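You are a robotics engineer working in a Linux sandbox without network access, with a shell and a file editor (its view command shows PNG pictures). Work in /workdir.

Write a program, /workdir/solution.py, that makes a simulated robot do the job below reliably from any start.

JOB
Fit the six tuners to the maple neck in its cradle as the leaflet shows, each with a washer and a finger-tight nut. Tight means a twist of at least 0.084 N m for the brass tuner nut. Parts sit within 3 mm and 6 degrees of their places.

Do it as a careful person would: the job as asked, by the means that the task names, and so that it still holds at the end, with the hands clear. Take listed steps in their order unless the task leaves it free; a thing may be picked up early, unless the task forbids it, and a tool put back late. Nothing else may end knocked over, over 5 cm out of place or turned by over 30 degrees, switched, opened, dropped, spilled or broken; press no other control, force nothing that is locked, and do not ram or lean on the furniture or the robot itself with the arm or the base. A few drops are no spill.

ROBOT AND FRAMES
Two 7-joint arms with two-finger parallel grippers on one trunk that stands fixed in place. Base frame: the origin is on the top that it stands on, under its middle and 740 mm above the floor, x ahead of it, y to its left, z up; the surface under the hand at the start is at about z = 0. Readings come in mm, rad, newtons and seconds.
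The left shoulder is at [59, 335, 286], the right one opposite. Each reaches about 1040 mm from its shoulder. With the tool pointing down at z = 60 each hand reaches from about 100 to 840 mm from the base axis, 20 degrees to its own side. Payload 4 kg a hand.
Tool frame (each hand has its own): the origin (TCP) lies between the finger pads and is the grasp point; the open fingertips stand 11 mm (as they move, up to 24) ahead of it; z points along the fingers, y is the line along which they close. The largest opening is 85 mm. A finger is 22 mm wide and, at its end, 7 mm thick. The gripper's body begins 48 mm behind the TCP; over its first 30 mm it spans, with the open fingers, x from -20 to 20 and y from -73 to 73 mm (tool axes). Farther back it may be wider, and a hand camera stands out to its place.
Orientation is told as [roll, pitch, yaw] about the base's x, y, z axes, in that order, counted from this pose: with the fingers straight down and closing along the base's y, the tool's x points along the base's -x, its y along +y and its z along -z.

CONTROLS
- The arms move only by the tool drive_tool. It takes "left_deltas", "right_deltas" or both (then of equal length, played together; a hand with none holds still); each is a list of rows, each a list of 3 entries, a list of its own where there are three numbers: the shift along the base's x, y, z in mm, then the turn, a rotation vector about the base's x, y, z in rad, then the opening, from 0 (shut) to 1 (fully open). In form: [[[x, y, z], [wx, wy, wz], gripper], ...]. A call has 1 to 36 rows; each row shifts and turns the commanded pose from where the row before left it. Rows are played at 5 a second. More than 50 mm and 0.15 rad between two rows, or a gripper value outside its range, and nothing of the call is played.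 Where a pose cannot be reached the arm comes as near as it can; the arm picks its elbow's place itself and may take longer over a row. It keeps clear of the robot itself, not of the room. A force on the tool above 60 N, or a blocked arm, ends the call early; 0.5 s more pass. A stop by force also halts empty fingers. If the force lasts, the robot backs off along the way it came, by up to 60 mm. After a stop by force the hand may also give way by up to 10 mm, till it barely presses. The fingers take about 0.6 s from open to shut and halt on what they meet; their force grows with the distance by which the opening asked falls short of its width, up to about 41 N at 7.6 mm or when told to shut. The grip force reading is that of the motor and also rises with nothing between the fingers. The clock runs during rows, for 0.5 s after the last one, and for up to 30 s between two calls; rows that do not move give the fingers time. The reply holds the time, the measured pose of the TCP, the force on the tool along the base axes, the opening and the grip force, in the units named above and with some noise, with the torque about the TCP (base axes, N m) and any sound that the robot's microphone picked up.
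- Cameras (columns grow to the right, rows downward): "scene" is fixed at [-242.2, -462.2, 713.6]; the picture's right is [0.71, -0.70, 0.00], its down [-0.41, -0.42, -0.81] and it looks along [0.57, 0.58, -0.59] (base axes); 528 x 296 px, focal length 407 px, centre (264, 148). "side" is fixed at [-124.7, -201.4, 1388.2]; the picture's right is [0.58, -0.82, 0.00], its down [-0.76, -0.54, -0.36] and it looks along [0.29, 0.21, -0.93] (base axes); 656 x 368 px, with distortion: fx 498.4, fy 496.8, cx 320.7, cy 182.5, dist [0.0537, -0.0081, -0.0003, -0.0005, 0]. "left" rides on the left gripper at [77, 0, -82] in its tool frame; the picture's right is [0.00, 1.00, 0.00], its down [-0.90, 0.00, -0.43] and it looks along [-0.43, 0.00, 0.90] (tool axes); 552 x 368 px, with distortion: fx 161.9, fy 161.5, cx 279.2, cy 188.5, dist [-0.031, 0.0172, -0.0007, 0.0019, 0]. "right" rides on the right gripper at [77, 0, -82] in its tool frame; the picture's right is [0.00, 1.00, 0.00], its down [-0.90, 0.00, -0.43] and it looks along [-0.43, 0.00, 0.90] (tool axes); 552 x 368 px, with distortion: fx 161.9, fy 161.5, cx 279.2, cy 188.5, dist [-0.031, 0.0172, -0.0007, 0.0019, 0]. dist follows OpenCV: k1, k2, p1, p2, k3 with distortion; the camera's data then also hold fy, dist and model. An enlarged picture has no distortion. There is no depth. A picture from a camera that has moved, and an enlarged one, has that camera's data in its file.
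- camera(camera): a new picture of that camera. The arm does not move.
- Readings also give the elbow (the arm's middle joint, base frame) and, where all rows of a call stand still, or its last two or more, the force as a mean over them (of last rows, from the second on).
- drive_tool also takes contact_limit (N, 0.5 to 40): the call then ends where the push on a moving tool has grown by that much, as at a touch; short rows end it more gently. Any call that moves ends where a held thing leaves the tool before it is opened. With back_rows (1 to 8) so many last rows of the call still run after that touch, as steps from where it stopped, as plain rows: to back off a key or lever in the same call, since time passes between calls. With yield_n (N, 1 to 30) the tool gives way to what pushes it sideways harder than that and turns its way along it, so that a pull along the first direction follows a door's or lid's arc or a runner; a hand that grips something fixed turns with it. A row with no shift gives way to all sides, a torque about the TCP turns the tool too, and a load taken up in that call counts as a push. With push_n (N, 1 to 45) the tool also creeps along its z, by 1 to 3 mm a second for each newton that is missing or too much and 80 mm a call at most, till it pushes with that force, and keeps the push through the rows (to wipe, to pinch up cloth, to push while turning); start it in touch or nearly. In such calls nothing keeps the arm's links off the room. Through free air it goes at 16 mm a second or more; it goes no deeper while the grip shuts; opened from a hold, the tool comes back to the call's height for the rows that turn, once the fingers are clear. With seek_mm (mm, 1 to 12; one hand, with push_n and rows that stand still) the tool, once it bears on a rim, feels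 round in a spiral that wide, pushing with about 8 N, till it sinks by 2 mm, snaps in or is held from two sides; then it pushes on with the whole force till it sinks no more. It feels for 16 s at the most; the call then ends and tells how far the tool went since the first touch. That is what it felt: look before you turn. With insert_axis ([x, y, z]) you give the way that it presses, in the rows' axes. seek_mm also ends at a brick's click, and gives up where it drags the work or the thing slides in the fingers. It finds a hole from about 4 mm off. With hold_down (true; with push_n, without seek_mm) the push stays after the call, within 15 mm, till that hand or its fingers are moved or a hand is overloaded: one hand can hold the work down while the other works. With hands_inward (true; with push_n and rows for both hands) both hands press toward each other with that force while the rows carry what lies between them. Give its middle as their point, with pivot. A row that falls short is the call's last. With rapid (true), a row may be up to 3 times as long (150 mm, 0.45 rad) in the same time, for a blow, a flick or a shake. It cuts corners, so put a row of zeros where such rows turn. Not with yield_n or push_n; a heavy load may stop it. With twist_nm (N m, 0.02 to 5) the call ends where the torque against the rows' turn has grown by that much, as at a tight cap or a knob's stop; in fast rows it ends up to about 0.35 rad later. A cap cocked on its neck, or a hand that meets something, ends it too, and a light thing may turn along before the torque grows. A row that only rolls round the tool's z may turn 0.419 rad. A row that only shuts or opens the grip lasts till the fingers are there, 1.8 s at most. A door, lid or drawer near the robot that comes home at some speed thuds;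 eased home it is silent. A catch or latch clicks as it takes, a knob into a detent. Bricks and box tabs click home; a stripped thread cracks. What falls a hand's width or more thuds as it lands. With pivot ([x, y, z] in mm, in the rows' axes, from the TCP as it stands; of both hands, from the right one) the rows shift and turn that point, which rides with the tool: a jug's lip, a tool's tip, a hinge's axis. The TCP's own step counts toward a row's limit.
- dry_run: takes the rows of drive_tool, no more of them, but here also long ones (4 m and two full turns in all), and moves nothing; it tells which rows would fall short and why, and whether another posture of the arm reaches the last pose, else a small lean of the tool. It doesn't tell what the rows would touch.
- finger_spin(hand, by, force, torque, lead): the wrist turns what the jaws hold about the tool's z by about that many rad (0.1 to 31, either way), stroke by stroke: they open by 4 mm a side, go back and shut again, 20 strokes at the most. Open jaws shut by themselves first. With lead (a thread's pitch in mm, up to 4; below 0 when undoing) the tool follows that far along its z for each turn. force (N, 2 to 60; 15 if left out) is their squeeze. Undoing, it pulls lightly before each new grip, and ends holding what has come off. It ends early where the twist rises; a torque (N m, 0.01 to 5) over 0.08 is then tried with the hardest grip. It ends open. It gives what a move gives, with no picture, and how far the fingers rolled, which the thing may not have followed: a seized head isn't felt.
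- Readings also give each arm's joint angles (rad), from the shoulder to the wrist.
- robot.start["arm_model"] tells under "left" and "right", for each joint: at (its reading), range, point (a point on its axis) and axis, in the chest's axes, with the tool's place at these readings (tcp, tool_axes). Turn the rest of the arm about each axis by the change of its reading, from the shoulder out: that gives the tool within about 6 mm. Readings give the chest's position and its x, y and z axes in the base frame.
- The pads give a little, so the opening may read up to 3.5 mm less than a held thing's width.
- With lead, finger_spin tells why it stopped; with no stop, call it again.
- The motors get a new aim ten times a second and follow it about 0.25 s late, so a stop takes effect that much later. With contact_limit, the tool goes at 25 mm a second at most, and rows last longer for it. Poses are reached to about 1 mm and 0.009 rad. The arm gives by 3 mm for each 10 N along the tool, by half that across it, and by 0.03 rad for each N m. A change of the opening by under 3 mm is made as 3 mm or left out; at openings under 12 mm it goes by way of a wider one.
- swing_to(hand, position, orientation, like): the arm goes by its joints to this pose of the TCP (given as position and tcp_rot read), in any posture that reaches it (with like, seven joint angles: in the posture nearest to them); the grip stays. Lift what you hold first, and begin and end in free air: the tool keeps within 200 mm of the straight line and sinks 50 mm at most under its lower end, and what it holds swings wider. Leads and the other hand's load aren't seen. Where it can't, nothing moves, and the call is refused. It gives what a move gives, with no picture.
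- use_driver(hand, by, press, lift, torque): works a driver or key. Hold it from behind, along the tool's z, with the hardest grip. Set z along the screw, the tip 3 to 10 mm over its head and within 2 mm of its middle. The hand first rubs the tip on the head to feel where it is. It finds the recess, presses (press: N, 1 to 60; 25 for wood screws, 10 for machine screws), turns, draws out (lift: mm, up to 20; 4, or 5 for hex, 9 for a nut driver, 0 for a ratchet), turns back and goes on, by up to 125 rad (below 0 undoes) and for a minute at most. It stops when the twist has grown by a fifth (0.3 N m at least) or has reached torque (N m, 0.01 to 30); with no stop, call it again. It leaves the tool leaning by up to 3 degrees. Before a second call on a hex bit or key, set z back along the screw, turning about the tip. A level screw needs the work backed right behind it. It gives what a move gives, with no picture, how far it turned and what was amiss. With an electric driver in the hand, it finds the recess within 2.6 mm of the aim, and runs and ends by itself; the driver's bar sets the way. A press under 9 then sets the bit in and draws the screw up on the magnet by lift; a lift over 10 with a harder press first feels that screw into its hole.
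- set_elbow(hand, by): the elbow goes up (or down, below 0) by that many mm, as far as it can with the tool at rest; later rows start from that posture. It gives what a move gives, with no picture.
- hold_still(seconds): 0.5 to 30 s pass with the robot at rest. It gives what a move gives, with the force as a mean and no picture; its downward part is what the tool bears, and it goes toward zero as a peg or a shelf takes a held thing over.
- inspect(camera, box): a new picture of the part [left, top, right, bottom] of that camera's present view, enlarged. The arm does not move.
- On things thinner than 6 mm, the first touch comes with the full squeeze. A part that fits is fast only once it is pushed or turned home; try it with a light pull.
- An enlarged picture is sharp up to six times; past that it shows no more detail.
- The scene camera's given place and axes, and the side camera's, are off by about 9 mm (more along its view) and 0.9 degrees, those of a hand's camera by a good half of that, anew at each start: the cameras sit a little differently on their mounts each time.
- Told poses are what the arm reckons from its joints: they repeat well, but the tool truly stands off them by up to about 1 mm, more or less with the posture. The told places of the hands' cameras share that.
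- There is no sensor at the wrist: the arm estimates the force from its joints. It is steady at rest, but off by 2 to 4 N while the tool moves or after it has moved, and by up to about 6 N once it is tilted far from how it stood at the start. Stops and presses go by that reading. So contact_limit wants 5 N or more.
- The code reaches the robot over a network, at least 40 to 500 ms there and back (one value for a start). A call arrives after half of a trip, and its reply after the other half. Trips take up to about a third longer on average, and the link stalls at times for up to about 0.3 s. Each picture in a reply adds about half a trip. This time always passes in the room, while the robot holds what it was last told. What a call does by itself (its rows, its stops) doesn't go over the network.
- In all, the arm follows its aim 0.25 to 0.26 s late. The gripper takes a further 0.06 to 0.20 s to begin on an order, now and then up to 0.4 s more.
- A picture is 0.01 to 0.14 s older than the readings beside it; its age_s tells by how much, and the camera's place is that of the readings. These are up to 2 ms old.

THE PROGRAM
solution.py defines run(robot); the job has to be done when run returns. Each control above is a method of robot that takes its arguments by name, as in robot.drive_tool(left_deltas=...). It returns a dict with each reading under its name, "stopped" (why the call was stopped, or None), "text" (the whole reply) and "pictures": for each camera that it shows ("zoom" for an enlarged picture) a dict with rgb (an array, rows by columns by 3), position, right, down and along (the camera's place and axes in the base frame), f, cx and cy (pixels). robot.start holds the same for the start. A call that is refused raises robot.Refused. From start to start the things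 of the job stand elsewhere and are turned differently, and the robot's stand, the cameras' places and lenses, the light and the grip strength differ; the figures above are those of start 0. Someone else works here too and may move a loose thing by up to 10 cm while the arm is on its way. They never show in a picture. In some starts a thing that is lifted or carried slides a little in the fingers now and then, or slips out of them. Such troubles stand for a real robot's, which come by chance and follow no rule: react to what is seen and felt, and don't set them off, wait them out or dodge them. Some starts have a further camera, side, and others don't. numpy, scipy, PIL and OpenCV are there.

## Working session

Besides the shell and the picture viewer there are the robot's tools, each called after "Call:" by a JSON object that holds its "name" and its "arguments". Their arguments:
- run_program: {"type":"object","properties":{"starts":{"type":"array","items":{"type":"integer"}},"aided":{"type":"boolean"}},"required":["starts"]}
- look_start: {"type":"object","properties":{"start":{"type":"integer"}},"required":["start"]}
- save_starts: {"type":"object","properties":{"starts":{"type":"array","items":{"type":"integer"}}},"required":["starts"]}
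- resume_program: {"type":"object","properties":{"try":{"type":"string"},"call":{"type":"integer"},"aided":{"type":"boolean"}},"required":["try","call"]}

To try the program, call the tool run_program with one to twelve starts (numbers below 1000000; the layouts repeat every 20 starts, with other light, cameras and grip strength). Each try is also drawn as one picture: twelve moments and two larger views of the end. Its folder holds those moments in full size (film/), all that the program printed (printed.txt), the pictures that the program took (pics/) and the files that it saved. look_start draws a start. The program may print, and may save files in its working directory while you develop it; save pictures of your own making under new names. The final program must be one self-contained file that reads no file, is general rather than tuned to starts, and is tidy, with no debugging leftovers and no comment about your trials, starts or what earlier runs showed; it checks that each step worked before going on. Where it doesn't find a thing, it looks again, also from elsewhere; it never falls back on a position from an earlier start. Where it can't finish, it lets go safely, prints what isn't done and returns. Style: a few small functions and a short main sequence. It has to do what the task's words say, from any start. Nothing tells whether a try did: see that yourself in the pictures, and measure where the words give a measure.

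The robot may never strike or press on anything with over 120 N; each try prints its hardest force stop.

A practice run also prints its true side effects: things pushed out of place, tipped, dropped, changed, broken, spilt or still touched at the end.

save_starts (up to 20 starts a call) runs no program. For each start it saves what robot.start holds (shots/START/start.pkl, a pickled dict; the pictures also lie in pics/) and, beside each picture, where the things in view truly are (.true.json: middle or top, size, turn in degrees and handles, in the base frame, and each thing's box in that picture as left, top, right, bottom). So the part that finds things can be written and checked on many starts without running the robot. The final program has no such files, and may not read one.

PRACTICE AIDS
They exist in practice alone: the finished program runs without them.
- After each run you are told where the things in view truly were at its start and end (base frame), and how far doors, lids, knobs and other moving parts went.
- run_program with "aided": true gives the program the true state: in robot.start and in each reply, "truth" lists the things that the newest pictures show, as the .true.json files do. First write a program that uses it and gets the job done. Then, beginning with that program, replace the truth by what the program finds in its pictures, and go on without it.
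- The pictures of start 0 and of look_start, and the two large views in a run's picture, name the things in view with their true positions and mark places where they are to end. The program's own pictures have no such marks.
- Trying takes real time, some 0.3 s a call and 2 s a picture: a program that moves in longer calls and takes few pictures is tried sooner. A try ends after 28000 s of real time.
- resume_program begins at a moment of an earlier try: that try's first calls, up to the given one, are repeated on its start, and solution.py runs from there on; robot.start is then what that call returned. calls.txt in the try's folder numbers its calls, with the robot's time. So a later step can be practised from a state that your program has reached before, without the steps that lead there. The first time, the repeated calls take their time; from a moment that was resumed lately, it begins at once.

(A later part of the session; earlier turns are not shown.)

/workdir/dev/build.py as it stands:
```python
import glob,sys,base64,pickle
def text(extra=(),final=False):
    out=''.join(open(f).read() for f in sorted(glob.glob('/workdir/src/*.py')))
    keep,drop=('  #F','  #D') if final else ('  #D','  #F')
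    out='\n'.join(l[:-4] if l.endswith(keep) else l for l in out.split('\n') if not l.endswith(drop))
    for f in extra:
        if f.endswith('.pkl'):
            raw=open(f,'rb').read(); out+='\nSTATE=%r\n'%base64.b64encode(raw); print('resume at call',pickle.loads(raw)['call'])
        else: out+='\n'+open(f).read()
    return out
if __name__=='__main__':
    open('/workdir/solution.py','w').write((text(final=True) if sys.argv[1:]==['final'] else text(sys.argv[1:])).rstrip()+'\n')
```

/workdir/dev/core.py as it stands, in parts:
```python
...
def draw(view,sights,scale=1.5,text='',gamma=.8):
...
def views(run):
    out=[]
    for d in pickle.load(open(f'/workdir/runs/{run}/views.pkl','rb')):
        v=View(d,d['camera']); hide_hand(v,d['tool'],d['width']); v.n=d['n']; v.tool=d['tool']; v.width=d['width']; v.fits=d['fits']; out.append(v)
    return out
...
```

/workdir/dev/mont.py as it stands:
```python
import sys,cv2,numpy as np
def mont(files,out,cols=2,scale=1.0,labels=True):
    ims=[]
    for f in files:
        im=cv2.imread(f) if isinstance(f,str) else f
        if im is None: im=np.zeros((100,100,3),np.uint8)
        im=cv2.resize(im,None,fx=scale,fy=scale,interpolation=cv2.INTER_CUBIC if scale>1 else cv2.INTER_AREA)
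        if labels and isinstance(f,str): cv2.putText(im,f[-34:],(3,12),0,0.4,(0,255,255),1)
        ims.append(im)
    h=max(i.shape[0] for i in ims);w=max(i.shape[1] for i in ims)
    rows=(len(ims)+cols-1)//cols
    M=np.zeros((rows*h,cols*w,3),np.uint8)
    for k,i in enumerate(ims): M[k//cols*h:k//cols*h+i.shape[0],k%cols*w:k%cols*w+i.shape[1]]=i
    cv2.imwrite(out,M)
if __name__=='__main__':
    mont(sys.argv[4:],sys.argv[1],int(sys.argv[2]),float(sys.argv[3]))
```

Call:
{"name": "run_program", "arguments": {"starts": [0,3,8,9,16,10,11,12,13,14,15,18], "aided": true}}

```text
start 0: the program ran to its end; ended at 996 s after 433 calls; force stops 0; side effects: none; picture: runs/034_start0/film.png
truly, at the start (base frame, mm): fretted maple neck middle [415.0, 75.0, 15.0], turned -89.0 degrees; bass side tuner middle [321.0, 302.0, 22.0], turned -135.0 degrees; tuner washer middle [296.0, 123.0, 21.0], turned -93.0 degrees; bass side tuner middle [321.0, 428.0, 22.0], turned -177.0 degrees; tuner washer middle [294.0, 83.0, 21.0], turned -93.0 degrees; bass side tuner middle [175.0, 526.0, 22.0], turned -33.0 degrees; tuner washer middle [292.0, 43.0, 21.0], turned -93.0 degrees; treble side tuner middle [291.0, 615.0, 22.0], turned -121.0 degrees; tuner washer middle [290.0, 3.0, 21.0], turned -93.0 degrees; treble side tuner middle [264.0, 557.0, 22.0], turned -76.0 degrees; tuner washer middle [288.0, -37.0, 21.0], turned -93.0 degrees; treble side tuner middle [129.0, 399.0, 22.0], turned -150.0 degrees; tuner washer middle [286.0, -77.0, 21.0], turned -93.0 degrees; brass tuner nut middle [338.0, 121.0, 23.0], turned -93.0 degrees; brass tuner nut middle [336.0, 81.0, 23.0], turned -93.0 degrees; brass tuner nut middle [334.0, 41.0, 23.0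], turned -93.0 degrees
truly, at the end (base frame, mm): fretted maple neck middle [207.0, 68.0, 40.0], turned -90.0 degrees; bass side tuner middle [246.0, 251.0, 36.0], turned -90.0 degrees; tuner washer middle [216.0, 429.0, 1.0], turned -173.0 degrees; bass side tuner middle [246.0, 294.0, 36.0], turned -89.0 degrees; tuner washer middle [213.0, 303.0, 40.0], turned -91.0 degrees; bass side tuner middle [246.0, 335.0, 36.0], turned -90.0 degrees; tuner washer middle [270.0, 172.0, 1.0], turned -174.0 degrees; treble side tuner middle [168.0, 335.0, 36.0], turned -90.0 degrees; tuner washer middle [197.0, 338.0, 40.0], turned 47.0 degrees; treble side tuner middle [168.0, 251.0, 36.0], turned -90.0 degrees; tuner washer middle [295.0, 165.0, 1.0], turned 22.0 degrees; treble side tuner middle [168.0, 293.0, 36.0], turned -90.0 degrees; tuner washer middle [148.0, 257.0, 1.0], turned -153.0 degrees; brass tuner nut middle [322.0, 175.0, 3.0], turned -90.0 degrees; brass tuner nut middle [302.0, 218.0, 3.0], turned -13.0 degrees; brass tuner nut middle [338.0, 53.0, 15.0], turned -108.0 degrees
Setback: the robot refused a call (it found no way there; nothing moved).
real 583 calls 433

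start 3: the program ran to its end; ended at 764 s after 398 calls; force stops 0; side effects: none; picture: runs/034_start3/film.png
truly, at the start (base frame, mm): fretted maple neck middle [467.0, 45.0, 15.0], turned -88.0 degrees; bass side tuner middle [156.0, 302.0, 22.0], turned -153.0 degrees; tuner washer middle [346.0, 80.0, 21.0], turned -90.0 degrees; bass side tuner middle [260.0, 443.0, 22.0], turned 57.0 degrees; tuner washer middle [346.0, 40.0, 21.0], turned -90.0 degrees; bass side tuner middle [148.0, 583.0, 22.0], turned 91.0 degrees; tuner washer middle [346.0, 0.0, 21.0], turned -90.0 degrees; treble side tuner middle [374.0, 438.0, 22.0], turned -14.0 degrees; tuner washer middle [346.0, -40.0, 21.0], turned -90.0 degrees; treble side tuner middle [358.0, 190.0, 22.0], turned -47.0 degrees; tuner washer middle [346.0, -80.0, 21.0], turned -90.0 degrees; treble side tuner middle [300.0, 546.0, 22.0], turned 172.0 degrees; tuner washer middle [346.0, -120.0, 21.0], turned -90.0 degrees; brass tuner nut middle [388.0, 80.0, 23.0], turned -90.0 degrees; brass tuner nut middle [388.0, 40.0, 23.0], turned -90.0 degrees; brass tuner nut middle [388.0, 0.0, 23.0], turned -90.0 degrees
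truly, at the end (base frame, mm): fretted maple neck middle [256.0, 18.0, 40.0], turned -90.0 degrees; bass side tuner middle [296.0, 202.0, 36.0], turned -89.0 degrees; tuner washer middle [339.0, 164.0, 1.0], turned -77.0 degrees; bass side tuner middle [296.0, 243.0, 36.0], turned -91.0 degrees; tuner washer middle [276.0, 265.0, 40.0], turned 14.0 degrees; bass side tuner middle [296.0, 285.0, 36.0], turned -91.0 degrees; tuner washer middle [360.0, 16.0, 13.0], turned -24.0 degrees; treble side tuner middle [217.0, 244.0, 36.0], turned -90.0 degrees; tuner washer middle [345.0, -21.0, 14.0], turned -83.0 degrees; treble side tuner middle [217.0, 201.0, 36.0], turned -90.0 degrees; tuner washer middle [347.0, -14.0, 13.0], turned 91.0 degrees; treble side tuner middle [218.0, 285.0, 36.0], turned -90.0 degrees; tuner washer middle [257.0, 158.0, 55.0], turned 129.0 degrees; brass tuner nut middle [306.0, 259.0, 7.0], turned -122.0 degrees; brass tuner nut middle [378.0, 137.0, 7.0], turned -8.0 degrees; brass tuner nut middle [413.0, 23.0, 7.0], turned -56.0 degrees
Setback: a part slipped out of the fingers.
real 557 calls 398

start 8: the program ran to its end; ended at 1234 s after 472 calls; force stops 0; side effects: none; picture: runs/034_start8/film.png
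truly, at the start (base frame, mm): fretted maple neck middle [424.0, 68.0, 15.0], turned -90.0 degrees; bass side tuner middle [460.0, 490.0, 22.0], turned 12.0 degrees; tuner washer middle [305.0, 126.0, 21.0], turned -92.0 degrees; bass side tuner middle [188.0, 550.0, 22.0], turned 75.0 degrees; tuner washer middle [304.0, 86.0, 21.0], turned -92.0 degrees; bass side tuner middle [273.0, 521.0, 22.0], turned 19.0 degrees; tuner washer middle [303.0, 46.0, 21.0], turned -92.0 degrees; treble side tuner middle [326.0, 271.0, 22.0], turned -42.0 degrees; tuner washer middle [301.0, 6.0, 21.0], turned -92.0 degrees; treble side tuner middle [104.0, 197.0, 22.0], turned -146.0 degrees; tuner washer middle [300.0, -34.0, 21.0], turned -92.0 degrees; treble side tuner middle [229.0, 439.0, 22.0], turned -47.0 degrees; tuner washer middle [299.0, -74.0, 21.0], turned -92.0 degrees; brass tuner nut middle [347.0, 125.0, 23.0], turned -92.0 degrees; brass tuner nut middle [346.0, 85.0, 23.0], turned -92.0 degrees; brass tuner nut middle [345.0, 45.0, 23.0], turned -92.0 degrees
truly, at the end (base frame, mm): fretted maple neck middle [206.0, 67.0, 40.0], turned -90.0 degrees; bass side tuner middle [246.0, 335.0, 36.0], turned -89.0 degrees; tuner washer middle [299.0, 168.0, 1.0], turned 56.0 degrees; bass side tuner middle [246.0, 293.0, 36.0], turned -89.0 degrees; tuner washer middle [259.0, 156.0, 1.0], turned -56.0 degrees; bass side tuner middle [246.0, 251.0, 36.0], turned -89.0 degrees; tuner washer middle [284.0, 121.0, 7.0], turned -92.0 degrees; treble side tuner middle [168.0, 251.0, 36.0], turned -91.0 degrees; tuner washer middle [273.0, 166.0, 1.0], turned -99.0 degrees; treble side tuner middle [168.0, 293.0, 36.0], turned -91.0 degrees; tuner washer middle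 [228.0, 254.0, 40.0], turned 42.0 degrees; treble side tuner middle [167.0, 335.0, 36.0], turned -90.0 degrees; tuner washer middle [276.0, 59.0, 1.0], turned 87.0 degrees; brass tuner nut middle [334.0, 190.0, 7.0], turned -34.0 degrees; brass tuner nut middle [82.0, 269.0, 7.0], turned -152.0 degrees; brass tuner nut middle [324.0, 53.0, 15.0], turned -109.0 degrees

real 648 calls 472

start 9: the program ran to its end; ended at 1083 s after 457 calls; force stops 0; side effects: none; picture: runs/034_start9/film.png
truly, at the start (base frame, mm): fretted maple neck middle [434.0, 30.0, 15.0], turned -90.0 degrees; bass side tuner middle [194.0, 432.0, 22.0], turned 85.0 degrees; tuner washer middle [314.0, 102.0, 21.0], turned -91.0 degrees; bass side tuner middle [301.0, 601.0, 22.0], turned -74.0 degrees; tuner washer middle [313.0, 62.0, 21.0], turned -91.0 degrees; bass side tuner middle [248.0, 503.0, 22.0], turned -125.0 degrees; tuner washer middle [313.0, 22.0, 21.0], turned -91.0 degrees; treble side tuner middle [334.0, 358.0, 22.0], turned -39.0 degrees; tuner washer middle [312.0, -18.0, 21.0], turned -91.0 degrees; treble side tuner middle [129.0, 224.0, 22.0], turned -10.0 degrees; tuner washer middle [312.0, -58.0, 21.0], turned -91.0 degrees; treble side tuner middle [396.0, 448.0, 22.0], turned 117.0 degrees; tuner washer middle [311.0, -98.0, 21.0], turned -91.0 degrees; brass tuner nut middle [356.0, 101.0, 23.0], turned -91.0 degrees; brass tuner nut middle [355.0, 61.0, 23.0], turned -91.0 degrees; brass tuner nut middle [355.0, 21.0, 23.0], turned -91.0 degrees
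truly, at the end (base frame, mm): fretted maple neck middle [207.0, 69.0, 40.0], turned -90.0 degrees; bass side tuner middle [246.0, 252.0, 36.0], turned -90.0 degrees; tuner washer middle [244.0, 319.0, 40.0], turned -84.0 degrees; bass side tuner middle [247.0, 336.0, 36.0], turned -90.0 degrees; tuner washer middle [145.0, 356.0, 1.0], turned -65.0 degrees; bass side tuner middle [247.0, 294.0, 36.0], turned -90.0 degrees; tuner washer middle [302.0, 84.0, 13.0], turned -90.0 degrees; treble side tuner middle [168.0, 294.0, 36.0], turned -90.0 degrees; tuner washer middle [259.0, 103.0, 1.0], turned 26.0 degrees; treble side tuner middle [168.0, 252.0, 36.0], turned -90.0 degrees; tuner washer middle [267.0, 209.0, 1.0], turned 99.0 degrees; treble side tuner middle [168.0, 336.0, 36.0], turned -90.0 degrees; tuner washer middle [268.0, 175.0, 1.0], turned -92.0 degrees; brass tuner nut middle [415.0, 62.0, 3.0], turned -153.0 degrees; brass tuner nut middle [341.0, 96.0, 15.0], turned -91.0 degrees; brass tuner nut middle [285.0, 169.0, 3.0], turned 153.0 degrees
Setback: the robot refused a call (it found no way there; nothing moved).
real 655 calls 457

start 16: the program ran to its end; ended at 535 s after 346 calls; force stops 0; side effects: none; picture: runs/034_start16/film.png
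truly, at the start (base frame, mm): fretted maple neck middle [369.0, 312.0, 15.0], turned -90.0 degrees; bass side tuner middle [-19.0, 678.0, 22.0], turned 162.0 degrees; tuner washer middle [252.0, 460.0, 21.0], turned -92.0 degrees; bass side tuner middle [8.0, 598.0, 22.0], turned 57.0 degrees; tuner washer middle [250.0, 420.0, 21.0], turned -92.0 degrees; bass side tuner middle [207.0, 819.0, 22.0], turned -26.0 degrees; tuner washer middle [248.0, 380.0, 21.0], turned -92.0 degrees; treble side tuner middle [272.0, 555.0, 22.0], turned -42.0 degrees; tuner washer middle [247.0, 340.0, 21.0], turned -92.0 degrees; treble side tuner middle [131.0, 773.0, 22.0], turned 60.0 degrees; tuner washer middle [245.0, 300.0, 21.0], turned -92.0 degrees; treble side tuner middle [129.0, 917.0, 22.0], turned 148.0 degrees; tuner washer middle [243.0, 260.0, 21.0], turned -92.0 degrees; brass tuner nut middle [294.0, 458.0, 23.0], turned -92.0 degrees; brass tuner nut middle [292.0, 418.0, 23.0], turned -92.0 degrees; brass tuner nut middle [290.0, 378.0, 23.0], turned -92.0 degrees
truly, at the end (base frame, mm): fretted maple neck middle [157.0, 368.0, 40.0], turned -90.0 degrees; bass side tuner middle [197.0, 593.0, 36.0], turned -90.0 degrees; tuner washer middle [246.0, 515.0, 1.0], turned -88.0 degrees; bass side tuner middle [197.0, 551.0, 36.0], turned -90.0 degrees; tuner washer middle [137.0, 619.0, 40.0], turned 158.0 degrees; bass side tuner middle [197.0, 635.0, 36.0], turned -90.0 degrees; tuner washer middle [242.0, 406.0, 13.0], turned -9.0 degrees; treble side tuner middle [118.0, 593.0, 36.0], turned -90.0 degrees; tuner washer middle [208.0, 420.0, 2.0], turned -76.0 degrees; treble side tuner middle [118.0, 636.0, 36.0], turned -90.0 degrees; tuner washer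 middle [184.0, 542.0, 40.0], turned -98.0 degrees; treble side tuner middle [118.0, 551.0, 36.0], turned -90.0 degrees; tuner washer middle [209.0, 435.0, 1.0], turned -91.0 degrees; brass tuner nut middle [300.0, 555.0, 3.0], turned 171.0 degrees; brass tuner nut middle [277.0, 507.0, 7.0], turned -133.0 degrees; brass tuner nut middle [277.0, 471.0, 15.0], turned -96.0 degrees
Setback: a tuner is not where it was.
real 412 calls 346

start 10: the program ran to its end; ended at 748 s after 414 calls; force stops 0; side effects: none; picture: runs/034_start10/film.png
truly, at the start (base frame, mm): fretted maple neck middle [370.0, 343.0, 15.0], turned -88.0 degrees; bass side tuner middle [281.0, 560.0, 22.0], turned 178.0 degrees; tuner washer middle [240.0, 473.0, 21.0], turned -91.0 degrees; bass side tuner middle [53.0, 893.0, 22.0], turned -139.0 degrees; tuner washer middle [240.0, 433.0, 21.0], turned -91.0 degrees; bass side tuner middle [9.0, 503.0, 22.0], turned 147.0 degrees; tuner washer middle [239.0, 393.0, 21.0], turned -91.0 degrees; treble side tuner middle [199.0, 763.0, 22.0], turned -113.0 degrees; tuner washer middle [239.0, 353.0, 21.0], turned -91.0 degrees; treble side tuner middle [26.0, 801.0, 22.0], turned 68.0 degrees; tuner washer middle [238.0, 313.0, 21.0], turned -91.0 degrees; treble side tuner middle [282.0, 873.0, 22.0], turned 11.0 degrees; tuner washer middle [238.0, 273.0, 21.0], turned -91.0 degrees; brass tuner nut middle [282.0, 472.0, 23.0], turned -91.0 degrees; brass tuner nut middle [282.0, 432.0, 23.0], turned -91.0 degrees; brass tuner nut middle [281.0, 392.0, 23.0], turned -91.0 degrees
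truly, at the end (base frame, mm): fretted maple neck middle [158.0, 367.0, 40.0], turned -90.0 degrees; bass side tuner middle [197.0, 551.0, 36.0], turned -89.0 degrees; tuner washer middle [226.0, 479.0, 13.0], turned 115.0 degrees; bass side tuner middle [196.0, 635.0, 36.0], turned -89.0 degrees; tuner washer middle [211.0, 552.0, 1.0], turned 77.0 degrees; bass side tuner middle [196.0, 593.0, 36.0], turned -90.0 degrees; tuner washer middle [231.0, 407.0, 13.0], turned -70.0 degrees; treble side tuner middle [118.0, 593.0, 36.0], turned -90.0 degrees; tuner washer middle [176.0, 402.0, 9.0], turned -160.0 degrees; treble side tuner middle [118.0, 635.0, 36.0], turned -90.0 degrees; tuner washer middle [237.0, 372.0, 14.0], turned -94.0 degrees; treble side tuner middle [118.0, 551.0, 36.0], turned -90.0 degrees; tuner washer middle [229.0, 371.0, 13.0], turned 67.0 degrees; brass tuner nut middle [235.0, 555.0, 3.0], turned 114.0 degrees; brass tuner nut middle [187.0, 575.0, 42.0], turned -89.0 degrees; brass tuner nut middle [179.0, 597.0, 51.0], turned -90.0 degrees

real 552 calls 414

start 11: the program ran to its end; ended at 1208 s after 454 calls; force stops 1, the hardest at 60 N; side effects: none; picture: runs/034_start11/film.png
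truly, at the start (base frame, mm): fretted maple neck middle [429.0, -26.0, 15.0], turned -90.0 degrees; bass side tuner middle [63.0, 219.0, 22.0], turned 158.0 degrees; tuner washer middle [304.0, 31.0, 21.0], turned -94.0 degrees; bass side tuner middle [316.0, 277.0, 22.0], turned -14.0 degrees; tuner washer middle [301.0, -9.0, 21.0], turned -94.0 degrees; bass side tuner middle [34.0, 444.0, 22.0], turned 173.0 degrees; tuner washer middle [298.0, -48.0, 21.0], turned -94.0 degrees; treble side tuner middle [317.0, 121.0, 22.0], turned -137.0 degrees; tuner washer middle [296.0, -88.0, 21.0], turned -94.0 degrees; treble side tuner middle [156.0, 459.0, 22.0], turned -122.0 degrees; tuner washer middle [293.0, -128.0, 21.0], turned -94.0 degrees; treble side tuner middle [296.0, 365.0, 22.0], turned 6.0 degrees; tuner washer middle [290.0, -168.0, 21.0], turned -94.0 degrees; brass tuner nut middle [346.0, 29.0, 23.0], turned -94.0 degrees; brass tuner nut middle [343.0, -11.0, 23.0], turned -94.0 degrees; brass tuner nut middle [340.0, -51.0, 23.0], turned -94.0 degrees
truly, at the end (base frame, mm): fretted maple neck middle [429.0, -26.0, 15.0], turned -90.0 degrees; bass side tuner middle [247.0, 194.0, 36.0], turned -90.0 degrees; tuner washer middle [304.0, 31.0, 21.0], turned -94.0 degrees; bass side tuner middle [247.0, 151.0, 36.0], turned -89.0 degrees; tuner washer middle [301.0, -9.0, 21.0], turned -94.0 degrees; bass side tuner middle [256.0, 953.0, 61.0], turned -51.0 degrees; tuner washer middle [298.0, -48.0, 21.0], turned -94.0 degrees; treble side tuner middle [167.0, 151.0, 36.0], turned -90.0 degrees; tuner washer middle [296.0, -88.0, 21.0], turned -94.0 degrees; treble side tuner middle [167.0, 235.0, 36.0], turned -91.0 degrees; tuner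 washer middle [293.0, -128.0, 21.0], turned -94.0 degrees; treble side tuner middle [167.0, 193.0, 36.0], turned -90.0 degrees; tuner washer middle [290.0, -168.0, 21.0], turned -94.0 degrees; brass tuner nut middle [346.0, 29.0, 23.0], turned -94.0 degrees; brass tuner nut middle [343.0, -11.0, 23.0], turned -94.0 degrees; brass tuner nut middle [340.0, -51.0, 23.0], turned -94.0 degrees
Setback: the robot refused a call (it found no way there; nothing moved).
Setback: a part is lost.
Not done fit_tuners
real 858 calls 454

start 12: the program ran to its end; ended at 1150 s after 462 calls; force stops 0; side effects: none; picture: runs/034_start12/film.png
truly, at the start (base frame, mm): fretted maple neck middle [433.0, 85.0, 15.0], turned -90.0 degrees; bass side tuner middle [285.0, 435.0, 22.0], turned 142.0 degrees; tuner washer middle [300.0, 87.0, 21.0], turned -86.0 degrees; bass side tuner middle [112.0, 474.0, 22.0], turned 72.0 degrees; tuner washer middle [302.0, 48.0, 21.0], turned -86.0 degrees; bass side tuner middle [431.0, 450.0, 22.0], turned 119.0 degrees; tuner washer middle [305.0, 8.0, 21.0], turned -86.0 degrees; treble side tuner middle [354.0, 262.0, 22.0], turned -162.0 degrees; tuner washer middle [308.0, -32.0, 21.0], turned -86.0 degrees; treble side tuner middle [213.0, 520.0, 22.0], turned -47.0 degrees; tuner washer middle [311.0, -72.0, 21.0], turned -86.0 degrees; treble side tuner middle [121.0, 597.0, 22.0], turned -163.0 degrees; tuner washer middle [314.0, -112.0, 21.0], turned -86.0 degrees; brass tuner nut middle [341.0, 90.0, 23.0], turned -86.0 degrees; brass tuner nut middle [344.0, 51.0, 23.0], turned -86.0 degrees; brass tuner nut middle [347.0, 11.0, 23.0], turned -86.0 degrees
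truly, at the end (base frame, mm): fretted maple neck middle [208.0, 68.0, 40.0], turned -90.0 degrees; bass side tuner middle [247.0, 335.0, 36.0], turned -90.0 degrees; tuner washer middle [243.0, 319.0, 40.0], turned -93.0 degrees; bass side tuner middle [247.0, 251.0, 36.0], turned -89.0 degrees; tuner washer middle [279.0, 169.0, 1.0], turned -73.0 degrees; bass side tuner middle [247.0, 293.0, 36.0], turned -90.0 degrees; tuner washer middle [427.0, 361.0, 7.0], turned 32.0 degrees; treble side tuner middle [168.0, 251.0, 36.0], turned -90.0 degrees; tuner washer middle [216.0, 151.0, 9.0], turned 52.0 degrees; treble side tuner middle [168.0, 335.0, 36.0], turned -90.0 degrees; tuner washer middle [321.0, 73.0, 13.0], turned -46.0 degrees; treble side tuner middle [168.0, 293.0, 36.0], turned -90.0 degrees; tuner washer middle [265.0, 79.0, 1.0], turned -160.0 degrees; brass tuner nut middle [306.0, 207.0, 3.0], turned -82.0 degrees; brass tuner nut middle [272.0, 229.0, 3.0], turned 75.0 degrees; brass tuner nut middle [354.0, 60.0, 15.0], turned -127.0 degrees
Setback: a tuner does not stand in its pocket.
Setback: a part slipped out of the fingers.
real 624 calls 462

start 13: the program ran to its end; ended at 515 s after 306 calls; force stops 0; side effects: none; picture: runs/034_start13/film.png
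truly, at the start (base frame, mm): fretted maple neck middle [370.0, 331.0, 15.0], turned -91.0 degrees; bass side tuner middle [441.0, 753.0, 22.0], turned 49.0 degrees; tuner washer middle [243.0, 400.0, 21.0], turned -89.0 degrees; bass side tuner middle [116.0, 914.0, 22.0], turned 64.0 degrees; tuner washer middle [244.0, 360.0, 21.0], turned -89.0 degrees; bass side tuner middle [278.0, 908.0, 22.0], turned 157.0 degrees; tuner washer middle [245.0, 320.0, 21.0], turned -89.0 degrees; treble side tuner middle [4.0, 731.0, 22.0], turned 143.0 degrees; tuner washer middle [246.0, 280.0, 21.0], turned -89.0 degrees; treble side tuner middle [270.0, 630.0, 22.0], turned -72.0 degrees; tuner washer middle [247.0, 240.0, 21.0], turned -89.0 degrees; treble side tuner middle [256.0, 696.0, 22.0], turned 172.0 degrees; tuner washer middle [248.0, 200.0, 21.0], turned -89.0 degrees; brass tuner nut middle [285.0, 401.0, 23.0], turned -89.0 degrees; brass tuner nut middle [286.0, 361.0, 23.0], turned -89.0 degrees; brass tuner nut middle [287.0, 321.0, 23.0], turned -89.0 degrees
truly, at the end (base frame, mm): fretted maple neck middle [157.0, 368.0, 40.0], turned -90.0 degrees; bass side tuner middle [196.0, 594.0, 36.0], turned -90.0 degrees; tuner washer middle [243.0, 399.0, 21.0], turned -88.0 degrees; bass side tuner middle [196.0, 552.0, 36.0], turned -90.0 degrees; tuner washer middle [245.0, 359.0, 21.0], turned -88.0 degrees; bass side tuner middle [196.0, 636.0, 36.0], turned -90.0 degrees; tuner washer middle [247.0, 318.0, 21.0], turned -88.0 degrees; treble side tuner middle [117.0, 551.0, 36.0], turned -90.0 degrees; tuner washer middle [248.0, 278.0, 21.0], turned -90.0 degrees; treble side tuner middle [117.0, 636.0, 36.0], turned -90.0 degrees; tuner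 washer middle [213.0, 352.0, 1.0], turned -50.0 degrees; treble side tuner middle [117.0, 593.0, 36.0], turned -90.0 degrees; tuner washer middle [269.0, 210.0, 13.0], turned 122.0 degrees; brass tuner nut middle [285.0, 400.0, 23.0], turned -88.0 degrees; brass tuner nut middle [286.0, 360.0, 23.0], turned -88.0 degrees; brass tuner nut middle [288.0, 320.0, 23.0], turned -88.0 degrees
Setback: a part slipped out of the fingers.
Traceback (most recent call last): | run | main | TypeError: cannot unpack non-iterable NoneType object
real 452 calls 306

start 14: the program ran to its end; ended at 526 s after 336 calls; force stops 0; side effects: none; picture: runs/034_start14/film.png
truly, at the start (base frame, mm): fretted maple neck middle [379.0, 406.0, 15.0], turned -91.0 degrees; bass side tuner middle [273.0, 829.0, 22.0], turned 107.0 degrees; tuner washer middle [252.0, 420.0, 21.0], turned -91.0 degrees; bass side tuner middle [108.0, 798.0, 22.0], turned 109.0 degrees; tuner washer middle [251.0, 380.0, 21.0], turned -91.0 degrees; bass side tuner middle [267.0, 547.0, 22.0], turned -160.0 degrees; tuner washer middle [251.0, 340.0, 21.0], turned -91.0 degrees; treble side tuner middle [277.0, 923.0, 22.0], turned 127.0 degrees; tuner washer middle [250.0, 300.0, 21.0], turned -91.0 degrees; treble side tuner middle [-21.0, 531.0, 22.0], turned -114.0 degrees; tuner washer middle [249.0, 260.0, 21.0], turned -91.0 degrees; treble side tuner middle [-44.0, 450.0, 22.0], turned -72.0 degrees; tuner washer middle [248.0, 220.0, 21.0], turned -91.0 degrees; brass tuner nut middle [294.0, 419.0, 23.0], turned -91.0 degrees; brass tuner nut middle [293.0, 379.0, 23.0], turned -91.0 degrees; brass tuner nut middle [293.0, 339.0, 23.0], turned -91.0 degrees
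truly, at the end (base frame, mm): fretted maple neck middle [157.0, 368.0, 40.0], turned -90.0 degrees; bass side tuner middle [196.0, 635.0, 36.0], turned -90.0 degrees; tuner washer middle [252.0, 420.0, 21.0], turned -93.0 degrees; bass side tuner middle [196.0, 594.0, 36.0], turned -90.0 degrees; tuner washer middle [223.0, 450.0, 1.0], turned -90.0 degrees; bass side tuner middle [196.0, 552.0, 36.0], turned -90.0 degrees; tuner washer middle [190.0, 570.0, 40.0], turned -96.0 degrees; treble side tuner middle [117.0, 635.0, 36.0], turned -90.0 degrees; tuner washer middle [249.0, 317.0, 13.0], turned 92.0 degrees; treble side tuner middle [118.0, 594.0, 36.0], turned -90.0 degrees; tuner washer middle [211.0, 513.0, 1.0], turned 165.0 degrees; treble side tuner middle [117.0, 552.0, 36.0], turned -90.0 degrees; tuner washer middle [272.0, 231.0, 13.0], turned -71.0 degrees; brass tuner nut middle [348.0, 454.0, 3.0], turned -118.0 degrees; brass tuner nut middle [280.0, 432.0, 15.0], turned -90.0 degrees; brass tuner nut middle [241.0, 530.0, 3.0], turned -102.0 degrees

real 372 calls 336

start 15: the program ran to its end; ended at 830 s after 379 calls; force stops 0; side effects: none; picture: runs/034_start15/film.png
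truly, at the start (base frame, mm): fretted maple neck middle [481.0, 158.0, 15.0], turned -89.0 degrees; bass side tuner middle [370.0, 295.0, 22.0], turned 167.0 degrees; tuner washer middle [362.0, 144.0, 21.0], turned -97.0 degrees; bass side tuner middle [123.0, 143.0, 22.0], turned 152.0 degrees; tuner washer middle [357.0, 104.0, 21.0], turned -97.0 degrees; bass side tuner middle [172.0, 365.0, 22.0], turned -55.0 degrees; tuner washer middle [352.0, 64.0, 21.0], turned -97.0 degrees; treble side tuner middle [345.0, 370.0, 22.0], turned 14.0 degrees; tuner washer middle [347.0, 25.0, 21.0], turned -97.0 degrees; treble side tuner middle [270.0, 559.0, 22.0], turned 124.0 degrees; tuner washer middle [343.0, -15.0, 21.0], turned -97.0 degrees; treble side tuner middle [390.0, 666.0, 22.0], turned 87.0 degrees; tuner washer middle [338.0, -55.0, 21.0], turned -97.0 degrees; brass tuner nut middle [404.0, 139.0, 23.0], turned -97.0 degrees; brass tuner nut middle [399.0, 99.0, 23.0], turned -97.0 degrees; brass tuner nut middle [394.0, 59.0, 23.0], turned -97.0 degrees
truly, at the end (base frame, mm): fretted maple neck middle [256.0, 118.0, 40.0], turned -90.0 degrees; bass side tuner middle [297.0, 344.0, 36.0], turned -90.0 degrees; tuner washer middle [349.0, 242.0, 1.0], turned -56.0 degrees; bass side tuner middle [297.0, 386.0, 36.0], turned -90.0 degrees; tuner washer middle [263.0, 378.0, 40.0], turned 41.0 degrees; bass side tuner middle [297.0, 302.0, 36.0], turned -90.0 degrees; tuner washer middle [311.0, 383.0, 1.0], turned -39.0 degrees; treble side tuner middle [218.0, 386.0, 36.0], turned -90.0 degrees; tuner washer middle [330.0, 156.0, 1.0], turned 127.0 degrees; treble side tuner middle [218.0, 302.0, 36.0], turned -91.0 degrees; tuner washer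 middle [344.0, 281.0, 1.0], turned -83.0 degrees; treble side tuner middle [218.0, 343.0, 36.0], turned -89.0 degrees; tuner washer middle [371.0, 47.0, 13.0], turned 165.0 degrees; brass tuner nut middle [331.0, 360.0, 7.0], turned 24.0 degrees; brass tuner nut middle [390.0, 143.0, 19.0], turned -81.0 degrees; brass tuner nut middle [376.0, 98.0, 15.0], turned -38.0 degrees
Setback: a tuner is not where it was.
real 522 calls 379

start 18: the program ran to its end; ended at 724 s after 387 calls; force stops 0; side effects: none; picture: runs/034_start18/film.png
truly, at the start (base frame, mm): fretted maple neck middle [428.0, 382.0, 15.0], turned -89.0 degrees; bass side tuner middle [131.0, 750.0, 22.0], turned 46.0 degrees; tuner washer middle [305.0, 419.0, 21.0], turned -91.0 degrees; bass side tuner middle [48.0, 627.0, 22.0], turned 99.0 degrees; tuner washer middle [304.0, 379.0, 21.0], turned -91.0 degrees; bass side tuner middle [337.0, 661.0, 22.0], turned 140.0 degrees; tuner washer middle [303.0, 339.0, 21.0], turned -91.0 degrees; treble side tuner middle [248.0, 795.0, 22.0], turned -140.0 degrees; tuner washer middle [302.0, 299.0, 21.0], turned -91.0 degrees; treble side tuner middle [341.0, 495.0, 22.0], turned 86.0 degrees; tuner washer middle [301.0, 259.0, 21.0], turned -91.0 degrees; treble side tuner middle [78.0, 870.0, 22.0], turned 53.0 degrees; tuner washer middle [300.0, 219.0, 21.0], turned -91.0 degrees; brass tuner nut middle [347.0, 418.0, 23.0], turned -91.0 degrees; brass tuner nut middle [346.0, 378.0, 23.0], turned -91.0 degrees; brass tuner nut middle [345.0, 338.0, 23.0], turned -91.0 degrees
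truly, at the end (base frame, mm): fretted maple neck middle [207.0, 368.0, 40.0], turned -90.0 degrees; bass side tuner middle [247.0, 593.0, 36.0], turned -90.0 degrees; tuner washer middle [214.0, 661.0, 40.0], turned 162.0 degrees; bass side tuner middle [246.0, 551.0, 36.0], turned -90.0 degrees; tuner washer middle [259.0, 425.0, 1.0], turned 68.0 degrees; bass side tuner middle [247.0, 635.0, 36.0], turned -90.0 degrees; tuner washer middle [262.0, 505.0, 1.0], turned 86.0 degrees; treble side tuner middle [168.0, 593.0, 36.0], turned -90.0 degrees; tuner washer middle [179.0, 629.0, 40.0], turned -48.0 degrees; treble side tuner middle [168.0, 551.0, 36.0], turned -91.0 degrees; tuner washer middle [279.0, 255.0, 8.0], turned -67.0 degrees; treble side tuner middle [168.0, 635.0, 36.0], turned -91.0 degrees; tuner washer middle [185.0, 555.0, 40.0], turned -61.0 degrees; brass tuner nut middle [346.0, 417.0, 23.0], turned -93.0 degrees; brass tuner nut middle [317.0, 437.0, 15.0], turned -73.0 degrees; brass tuner nut middle [297.0, 442.0, 15.0], turned -92.0 degrees

real 532 calls 387
```

```bash
cd /workdir
for r in 0 9 11; do echo == $r; grep -n "REFUSED" -B4 -A5 runs/034_start$r/log.txt | cut -c1-215 | head -14; done; echo; grep -n "force" runs/034_start11/log.txt | cut -c1-330 | head -3; echo == 13; tail -9 runs/034_start13/log.txt | cut -c1-200; echo == 12;  grep -n "does not stand" -B5 -A8 runs/034_start12/log.txt | cut -c1-150; for r in 0 3 8 9 16 10 11 12 13 14 15 18; do echo -n "$r:$(grep -c UNWIND runs/034_start$r/log.txt) "; done
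```

```text
== 0
16-   pick 0.59 [ 2.22 -1.56  0.    0.97  0.    0.  ]
17-   width 8.5
18-UNWIND [-0.599, 0.454, -0.51, 2.431, 2.939, -0.759, -0.534]
19-    [-0.949, 0.525, 0.764, 1.401, 2.005, -0.738, -2.054] 0.6810225540983899
20:#100 swing_to REFUSED it found no way there; nothing moved
21-Setback: the robot refused a call (it found no way there; nothing moved).
22-# 100 250.9
23-UNWIND [0.614, 0.068, 0.742, 2.531, 3.06, -0.553, -0.595]
24-    [-0.853, 0.716, 1.148, 1.405, 1.749, -0.906, -1.831] 0.4732476933007748
25-    [-1.021, 0.621, 0.801, 1.401, 1.189, -0.175, -1.26] 0.5891287196187031
== 9
37-   pick 0.62 [-1.38 -0.    0.   -0.86  0.    0.  ]
38-   width 8.7
39-UNWIND [0.173, 0.436, 0.838, 2.438, 2.693, -0.948, 0.286]
40-    [-0.852, 0.738, 1.187, 1.422, 1.71, -0.923, -1.778] 0.6173345682656322
41:#141 swing_to REFUSED it found no way there; nothing moved
42-Setback: the robot refused a call (it found no way there; nothing moved).
43-# 141 319.2
44-#142 dry  7: joint 7 at its end (1 is at the shoulder); short by 73.0
45-UNWIND [-1.335, 0.782, 0.747, 2.18, 2.157, -1.435, 0.281]
46-    [-0.853, 0.71, 1.136, 1.415, 1.749, -0.894, -1.827] 1.178253272025192
47:#147 swing_to REFUSED it found no way there; nothing moved
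48-#148 drive_tool {'left_deltas': 1, 'right_deltas': 1} t 332.2 ('l', [198.1, 1048.2, 345.2], [-0.225, 0.829, -2.239], 'F', [0.3, 0.0, -0.4], 'T', [0.09, 0.16, 0.25], 'w', 20.7, 0.0) ('r', [199.3, -628.8, 230.1], [
49-UNWIND [0.443, 0.075, 0.604, 2.51, 3.061, -0.569, -0.553]
50-    [-0.853, 0.71, 1.141, 1.407, 1.758, -0.906, -1.84] 0.7217634524397423
== 11
43-   pick 0.61 [ 1.05  0.12  0.   -0.63  0.    0.  ]
44-   width 8.0
45-UNWIND [0.485, 0.763, -1.147, 2.407, -2.225, -1.307, -0.295]
46-    [-1.883, 0.81, -1.213, 1.381, -1.637, -0.946, 1.765] 0.46263756552903224
47:#159 swing_to REFUSED it found no way there; nothing moved
48-Setback: the robot refused a call (it found no way there; nothing moved).
49-# 159 402.4
50-UNWIND [-0.895, 0.897, -0.768, 1.967, -2.496, -1.51, -0.55]
51-    [-1.878, 0.792, -1.168, 1.375, -1.663, -0.93, 1.778] 0.7913424360797552
52:#164 swing_to REFUSED it found no way there; nothing moved
53-#165 drive_tool {'left_deltas': 1, 'right_deltas': 1} t 416.5 ('l', [200.6, 1046.7, 343.0], [0.256, 0.82, -1.243], 'F', [-1.8, -0.9, -0.9], 'T', [-0.01, -0.22, -0.35], 'w', 19.5, 0.1) ('r', [199.8, -629.2, 230.6]
54-#170 drive_tool {'left_deltas': 11} t 436.6 ('l', [181.6, 161.9, 137.0], [0.004, 0.056, -2.308], 'F', [-0.5, -0.2, 0.8], 'T', [-0.18, -0.02, 0.0], 'w', 85.1, 0.1) ['left hand out of reach, approached as far as th
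55-UNWIND [-2.143, -0.079, -3.047, 2.463, -3.058, -0.609, 1.335]
56-#171 drive_tool {'left_deltas': 36} t 440.4 ('l', [211.7, 188.5, 149.1], [0.002, 0.052, -2.26], 'F', [-2.1, -0.1, -0.2], 'T', [-0.09, -0.14, -0.18], 'w', 85.1, 0.1) ['left hand out of reach, approached as far as 

66:#221 drive_tool {'left_deltas': 5} t 577.3 ('l', [536.3, 880.4, 114.8], [-0.002, 0.25, -1.309], 'F', [0.4, -0.3, 1.5], 'T', [-0.1, -0.05, -0.33], 'w', 85.1, 0.0) ['stops so far: 1, the hardest at 60 N', 'stopped in row 5 (left hand): the force on the tool passed its limit at 60 N (the readings are from after the stop)']
== 13
#299 dry  14: joint 1 at its end (1 is at the shoulder); short by 27.
#300 dry  14: joint 1 at its end (1 is at the shoulder); short by 37.
#301 dry  15: joint 1 at its end (1 is at the shoulder); short by 23.
#302 dry  15: joint 1 at its end (1 is at the shoulder); short by 29.
#303 dry  16: joint 1 at its end (1 is at the shoulder); short by 9.0
#304 dry  16: joint 1 at its end (1 is at the shoulder); short by 24.
#305 dry  7: joint 1, 7 at its end (1 is at the shoulder); short by 4
#306 dry  7: joint 1, 7 at its end (1 is at the shoulder); short by 4
Traceback (most recent call last): | run | main | TypeError: cannot unpack non-iterable NoneType object
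== 12
18-   in hand 0.49 [-0.6   0.34  0.21 -0.93 -0.07 -0.02] nest 0.70 [ 0.83  0.48 -0.49]
19-   short 7.8
20-   in hand 0.52 [ 0.16 -2.4  -1.57  1.21 -1.82 -7.21] nest 0.71 [0.6  0.9  0.31]
21-   short 4.7
22-   set 0.51 [ 0.36  3.07  4.15 -1.75  1.02 16.92]
23:Setback: a tuner does not stand in its pocket.
24-# 107 308.9
25-count: nest 0.74 [(1, -1)] 4
26-   hunt 0.72 [228.67 258.82  18.6   -1.77   0.71  17.12] 0.69 [228.14 258.97  18.92  -1.68   0.98  17.44]
27-tuner [228.14 258.97  18.92  -1.68] left [-120.  -21.] [228.1  339.9   14.     0.12]
28-   pick 0.53 [ 0.64 -0.34 -0.59 -0.06  0.   -0.  ]
29-   width 9.2
30-   in hand 0.45 [ 0.06 -1.39 -0.15  1.18  0.12  0.05] nest 0.72 [ 1.19 -0.42 -0.61]
31-   short 2.6
0:2 3:0 8:7 9:7 16:0 10:2 11:7 12:5 13:1 14:0 15:2 18:1 
```

```bash
cd /workdir; for r in 0 3 8 9 16 10 12 14 15 18; do echo -n "$r: "; grep TRUTH runs/034_start$r/log.txt | sed 's/TRUTH //; s/\[[-0-9.]*, [-0-9.]*, \([0-9]*\).0\]/z\1/; s/her/W/; s/nut/N/; s/\.//g; s/  */ /g; s/\[ /[/' | tr '\n' ';'; echo; done
```

```text
0: W z1 0 [10 134];W z40 0 [7 8];W z1 0 [64 -123];W z40 180 [-9 43];W z1 180 [89 -130];W z1 0 [-58 -38];N z3 0 [116 -120];N z3 180 [96 -77];N z15 0 [132 -242];
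3: W z1 0 [82 -83];W z40 0 [19 18];W z13 180 [103 -231];W z14 10 [88 -268];W z13 180 [90 -261];W z55 0 [-0 -89];N z7 61 [49 12];N z7 90 [121 -110];N z7 90 [156 -224];
8: W z1 180 [94 -126];W z1 180 [54 -138];W z7 90 [79 -173];W z1 0 [68 -128];W z40 0 [22 -41];W z1 180 [71 -235];N z7 90 [129 -104];N z7 90 [-124 -26];N z15 180 [119 -241];
9: W z40 0 [38 24];W z1 180 [-61 60];W z13 0 [96 -211];W z1 180 [53 -192];W z1 0 [61 -86];W z1 180 [62 -120];N z3 180 [209 -233];N z15 0 [135 -199];N z3 0 [79 -126];
16: W z1 0 [90 -80];W z40 180 [-19 24];W z13 180 [86 -189];W z2 6 [52 -175];W z40 0 [28 -53];W z1 180 [53 -160];N z3 180 [144 -40];N z7 90 [121 -88];N z15 180 [121 -124];
10: W z13 180 [68 -118];W z1 180 [54 -45];W z13 0 [73 -190];W z9 0 [18 -195];W z14 10 [79 -225];W z13 0 [71 -226];N z3 180 [78 -42];N z42 0 [30 -22];N z51 0 [22 0];
12: W z40 0 [37 23];W z1 0 [73 -127];W z7 90 [221 65];W z9 180 [10 -145];W z13 0 [115 -223];W z1 180 [59 -217];N z3 0 [100 -89];N z3 180 [66 -67];N z15 0 [148 -236];
14: W z21 0 [96 -175];W z1 0 [67 -145];W z40 0 [34 -25];W z13 180 [93 -278];W z1 0 [55 -82];W z13 180 [116 -364];N z3 0 [192 -141];N z15 180 [124 -163];N z3 0 [85 -65];
15: W z1 0 [94 -103];W z40 0 [7 33];W z1 180 [55 38];W z1 180 [76 -189];W z1 180 [89 -64];W z13 180 [117 -298];N z7 90 [75 15];N z19 90 [136 -202];N z15 0 [122 -247];
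18: W z40 180 [9 65];W z1 180 [53 -171];W z1 180 [56 -91];W z40 0 [-26 34];W z8 112 [73 -341];W z40 0 [-20 -40];N z23 0 [140 -179];N z15 0 [111 -159];N z15 0 [91 -154];
```

```bash
cd /workdir; for r in 3 12 13; do grep -n "slipped out" -B4 runs/034_start$r/log.txt | cut -c1-110 | grep -v "pick\|width"; done; sed -n 64,70p runs/034_start11/log.txt | cut -c1-150; cd dev; python3 - <<'E'
from core import *
V=views('034_start11'); print([(v.n,tuple(v.camera[:3,3].round())) for v in V if 210<v.n<232])
ims=[draw(v,[],.8,str(v.n)) for v in V if 214<v.n<222]
ims+=[cv2.resize(cv2.imread(f'/workdir/shots/{s}/pics/'+[f for f in __import__('os').listdir(f'/workdir/shots/{s}/pics') if f.endswith('scene.png')][0]),(442,294)) for s in (11,0,1,3)]
mont(ims,'/workdir/view/a.png',3,1)
E
```

```text
41-tuner [301.91 528.97   0.    81.49] left [-165.   15.] [ 235.27  289.86   14.   -179.87]
44-#152 drive_tool {'left_deltas': 36} t 347.1 ('l', [393.0, 365.6, 111.6], [-0.002, 0.267, 2.894], 'F', [0.2,
45:Setback: a part slipped out of the fingers.
54-UNWIND [0.298, 0.545, 0.906, 2.424, 2.574, -1.068, 0.311]
55-#189 drive_tool {'left_deltas': 30} t 464.3 ('l', [306.2, 640.2, 219.9], [-0.002, 0.203, -3.068], 'F', [-0.
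56:Setback: a part slipped out of the fingers.
26-tuner [130.81 904.2    0.   153.78] left [180.  -0.] [179.72 555.46  14.    -0.11]
29-#143 drive_tool {'left_deltas': 23} t 292.6 ('l', [165.2, 804.9, 111.9], [0.0, 0.003, -1.161], 'F', [0.1, -
30:Setback: a part slipped out of the fingers.
   hunt 0.51 [310.92 798.77   9.12 -89.11   2.31  85.37]
   hunt 0.47 [ 280.23  747.59    9.41  157.47  -82.77 -156.  ]
#221 drive_tool {'left_deltas': 5} t 577.3 ('l', [536.3, 880.4, 114.8], [-0.002, 0.25, -1.309], 'F', [0.4, -0.3, 1.5], 'T', [-0.1, -0.05, -0.33], 'w',
#222 drive_tool {'left_deltas': 1} t 578.1 ('l', [537.9, 882.5, 112.2], [0.019, 0.267, -1.307], 'F', [-7.0, -6.2, 3.8], 'T', [0.71, -0.97, -0.37], 'w'
#223 drive_tool {'left_deltas': 1} t 578.8 ('l', [537.8, 882.6, 112.2], [0.018, 0.269, -1.308], 'F', [-8.5, -9.6, 6.0], 'T', [1.15, -1.11, -0.35], 'w'
   hunt 0.46 [506.71 998.9    0.   -95.34   0.     0.  ]
#225 drive_tool {'left_deltas': 22} t 585.9 ('l', [10.3, 748.1, 196.3], [-0.019, -0.014, -0.527], 'F', [-0.1, 1.2, 0.6], 'T', [-0.41, -0.1, -0.07], 'w
[(212, (np.float64(331.0), np.float64(786.0), np.float64(285.0))), (215, (np.float64(300.0), np.float64(785.0), np.float64(195.0))), (218, (np.float64(264.0), np.float64(746.0), np.float64(195.0))), (220, (np.float64(461.0), np.float64(917.0), np.float64(284.0))), (224, (np.float64(520.0), np.float64(934.0), np.float64(215.0))), (228, (np.float64(-59.0), np.float64(786.0), np.float64(285.0))), (231, (np.float64(-18.0), np.float64(751.0), np.float64(195.0)))]
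```

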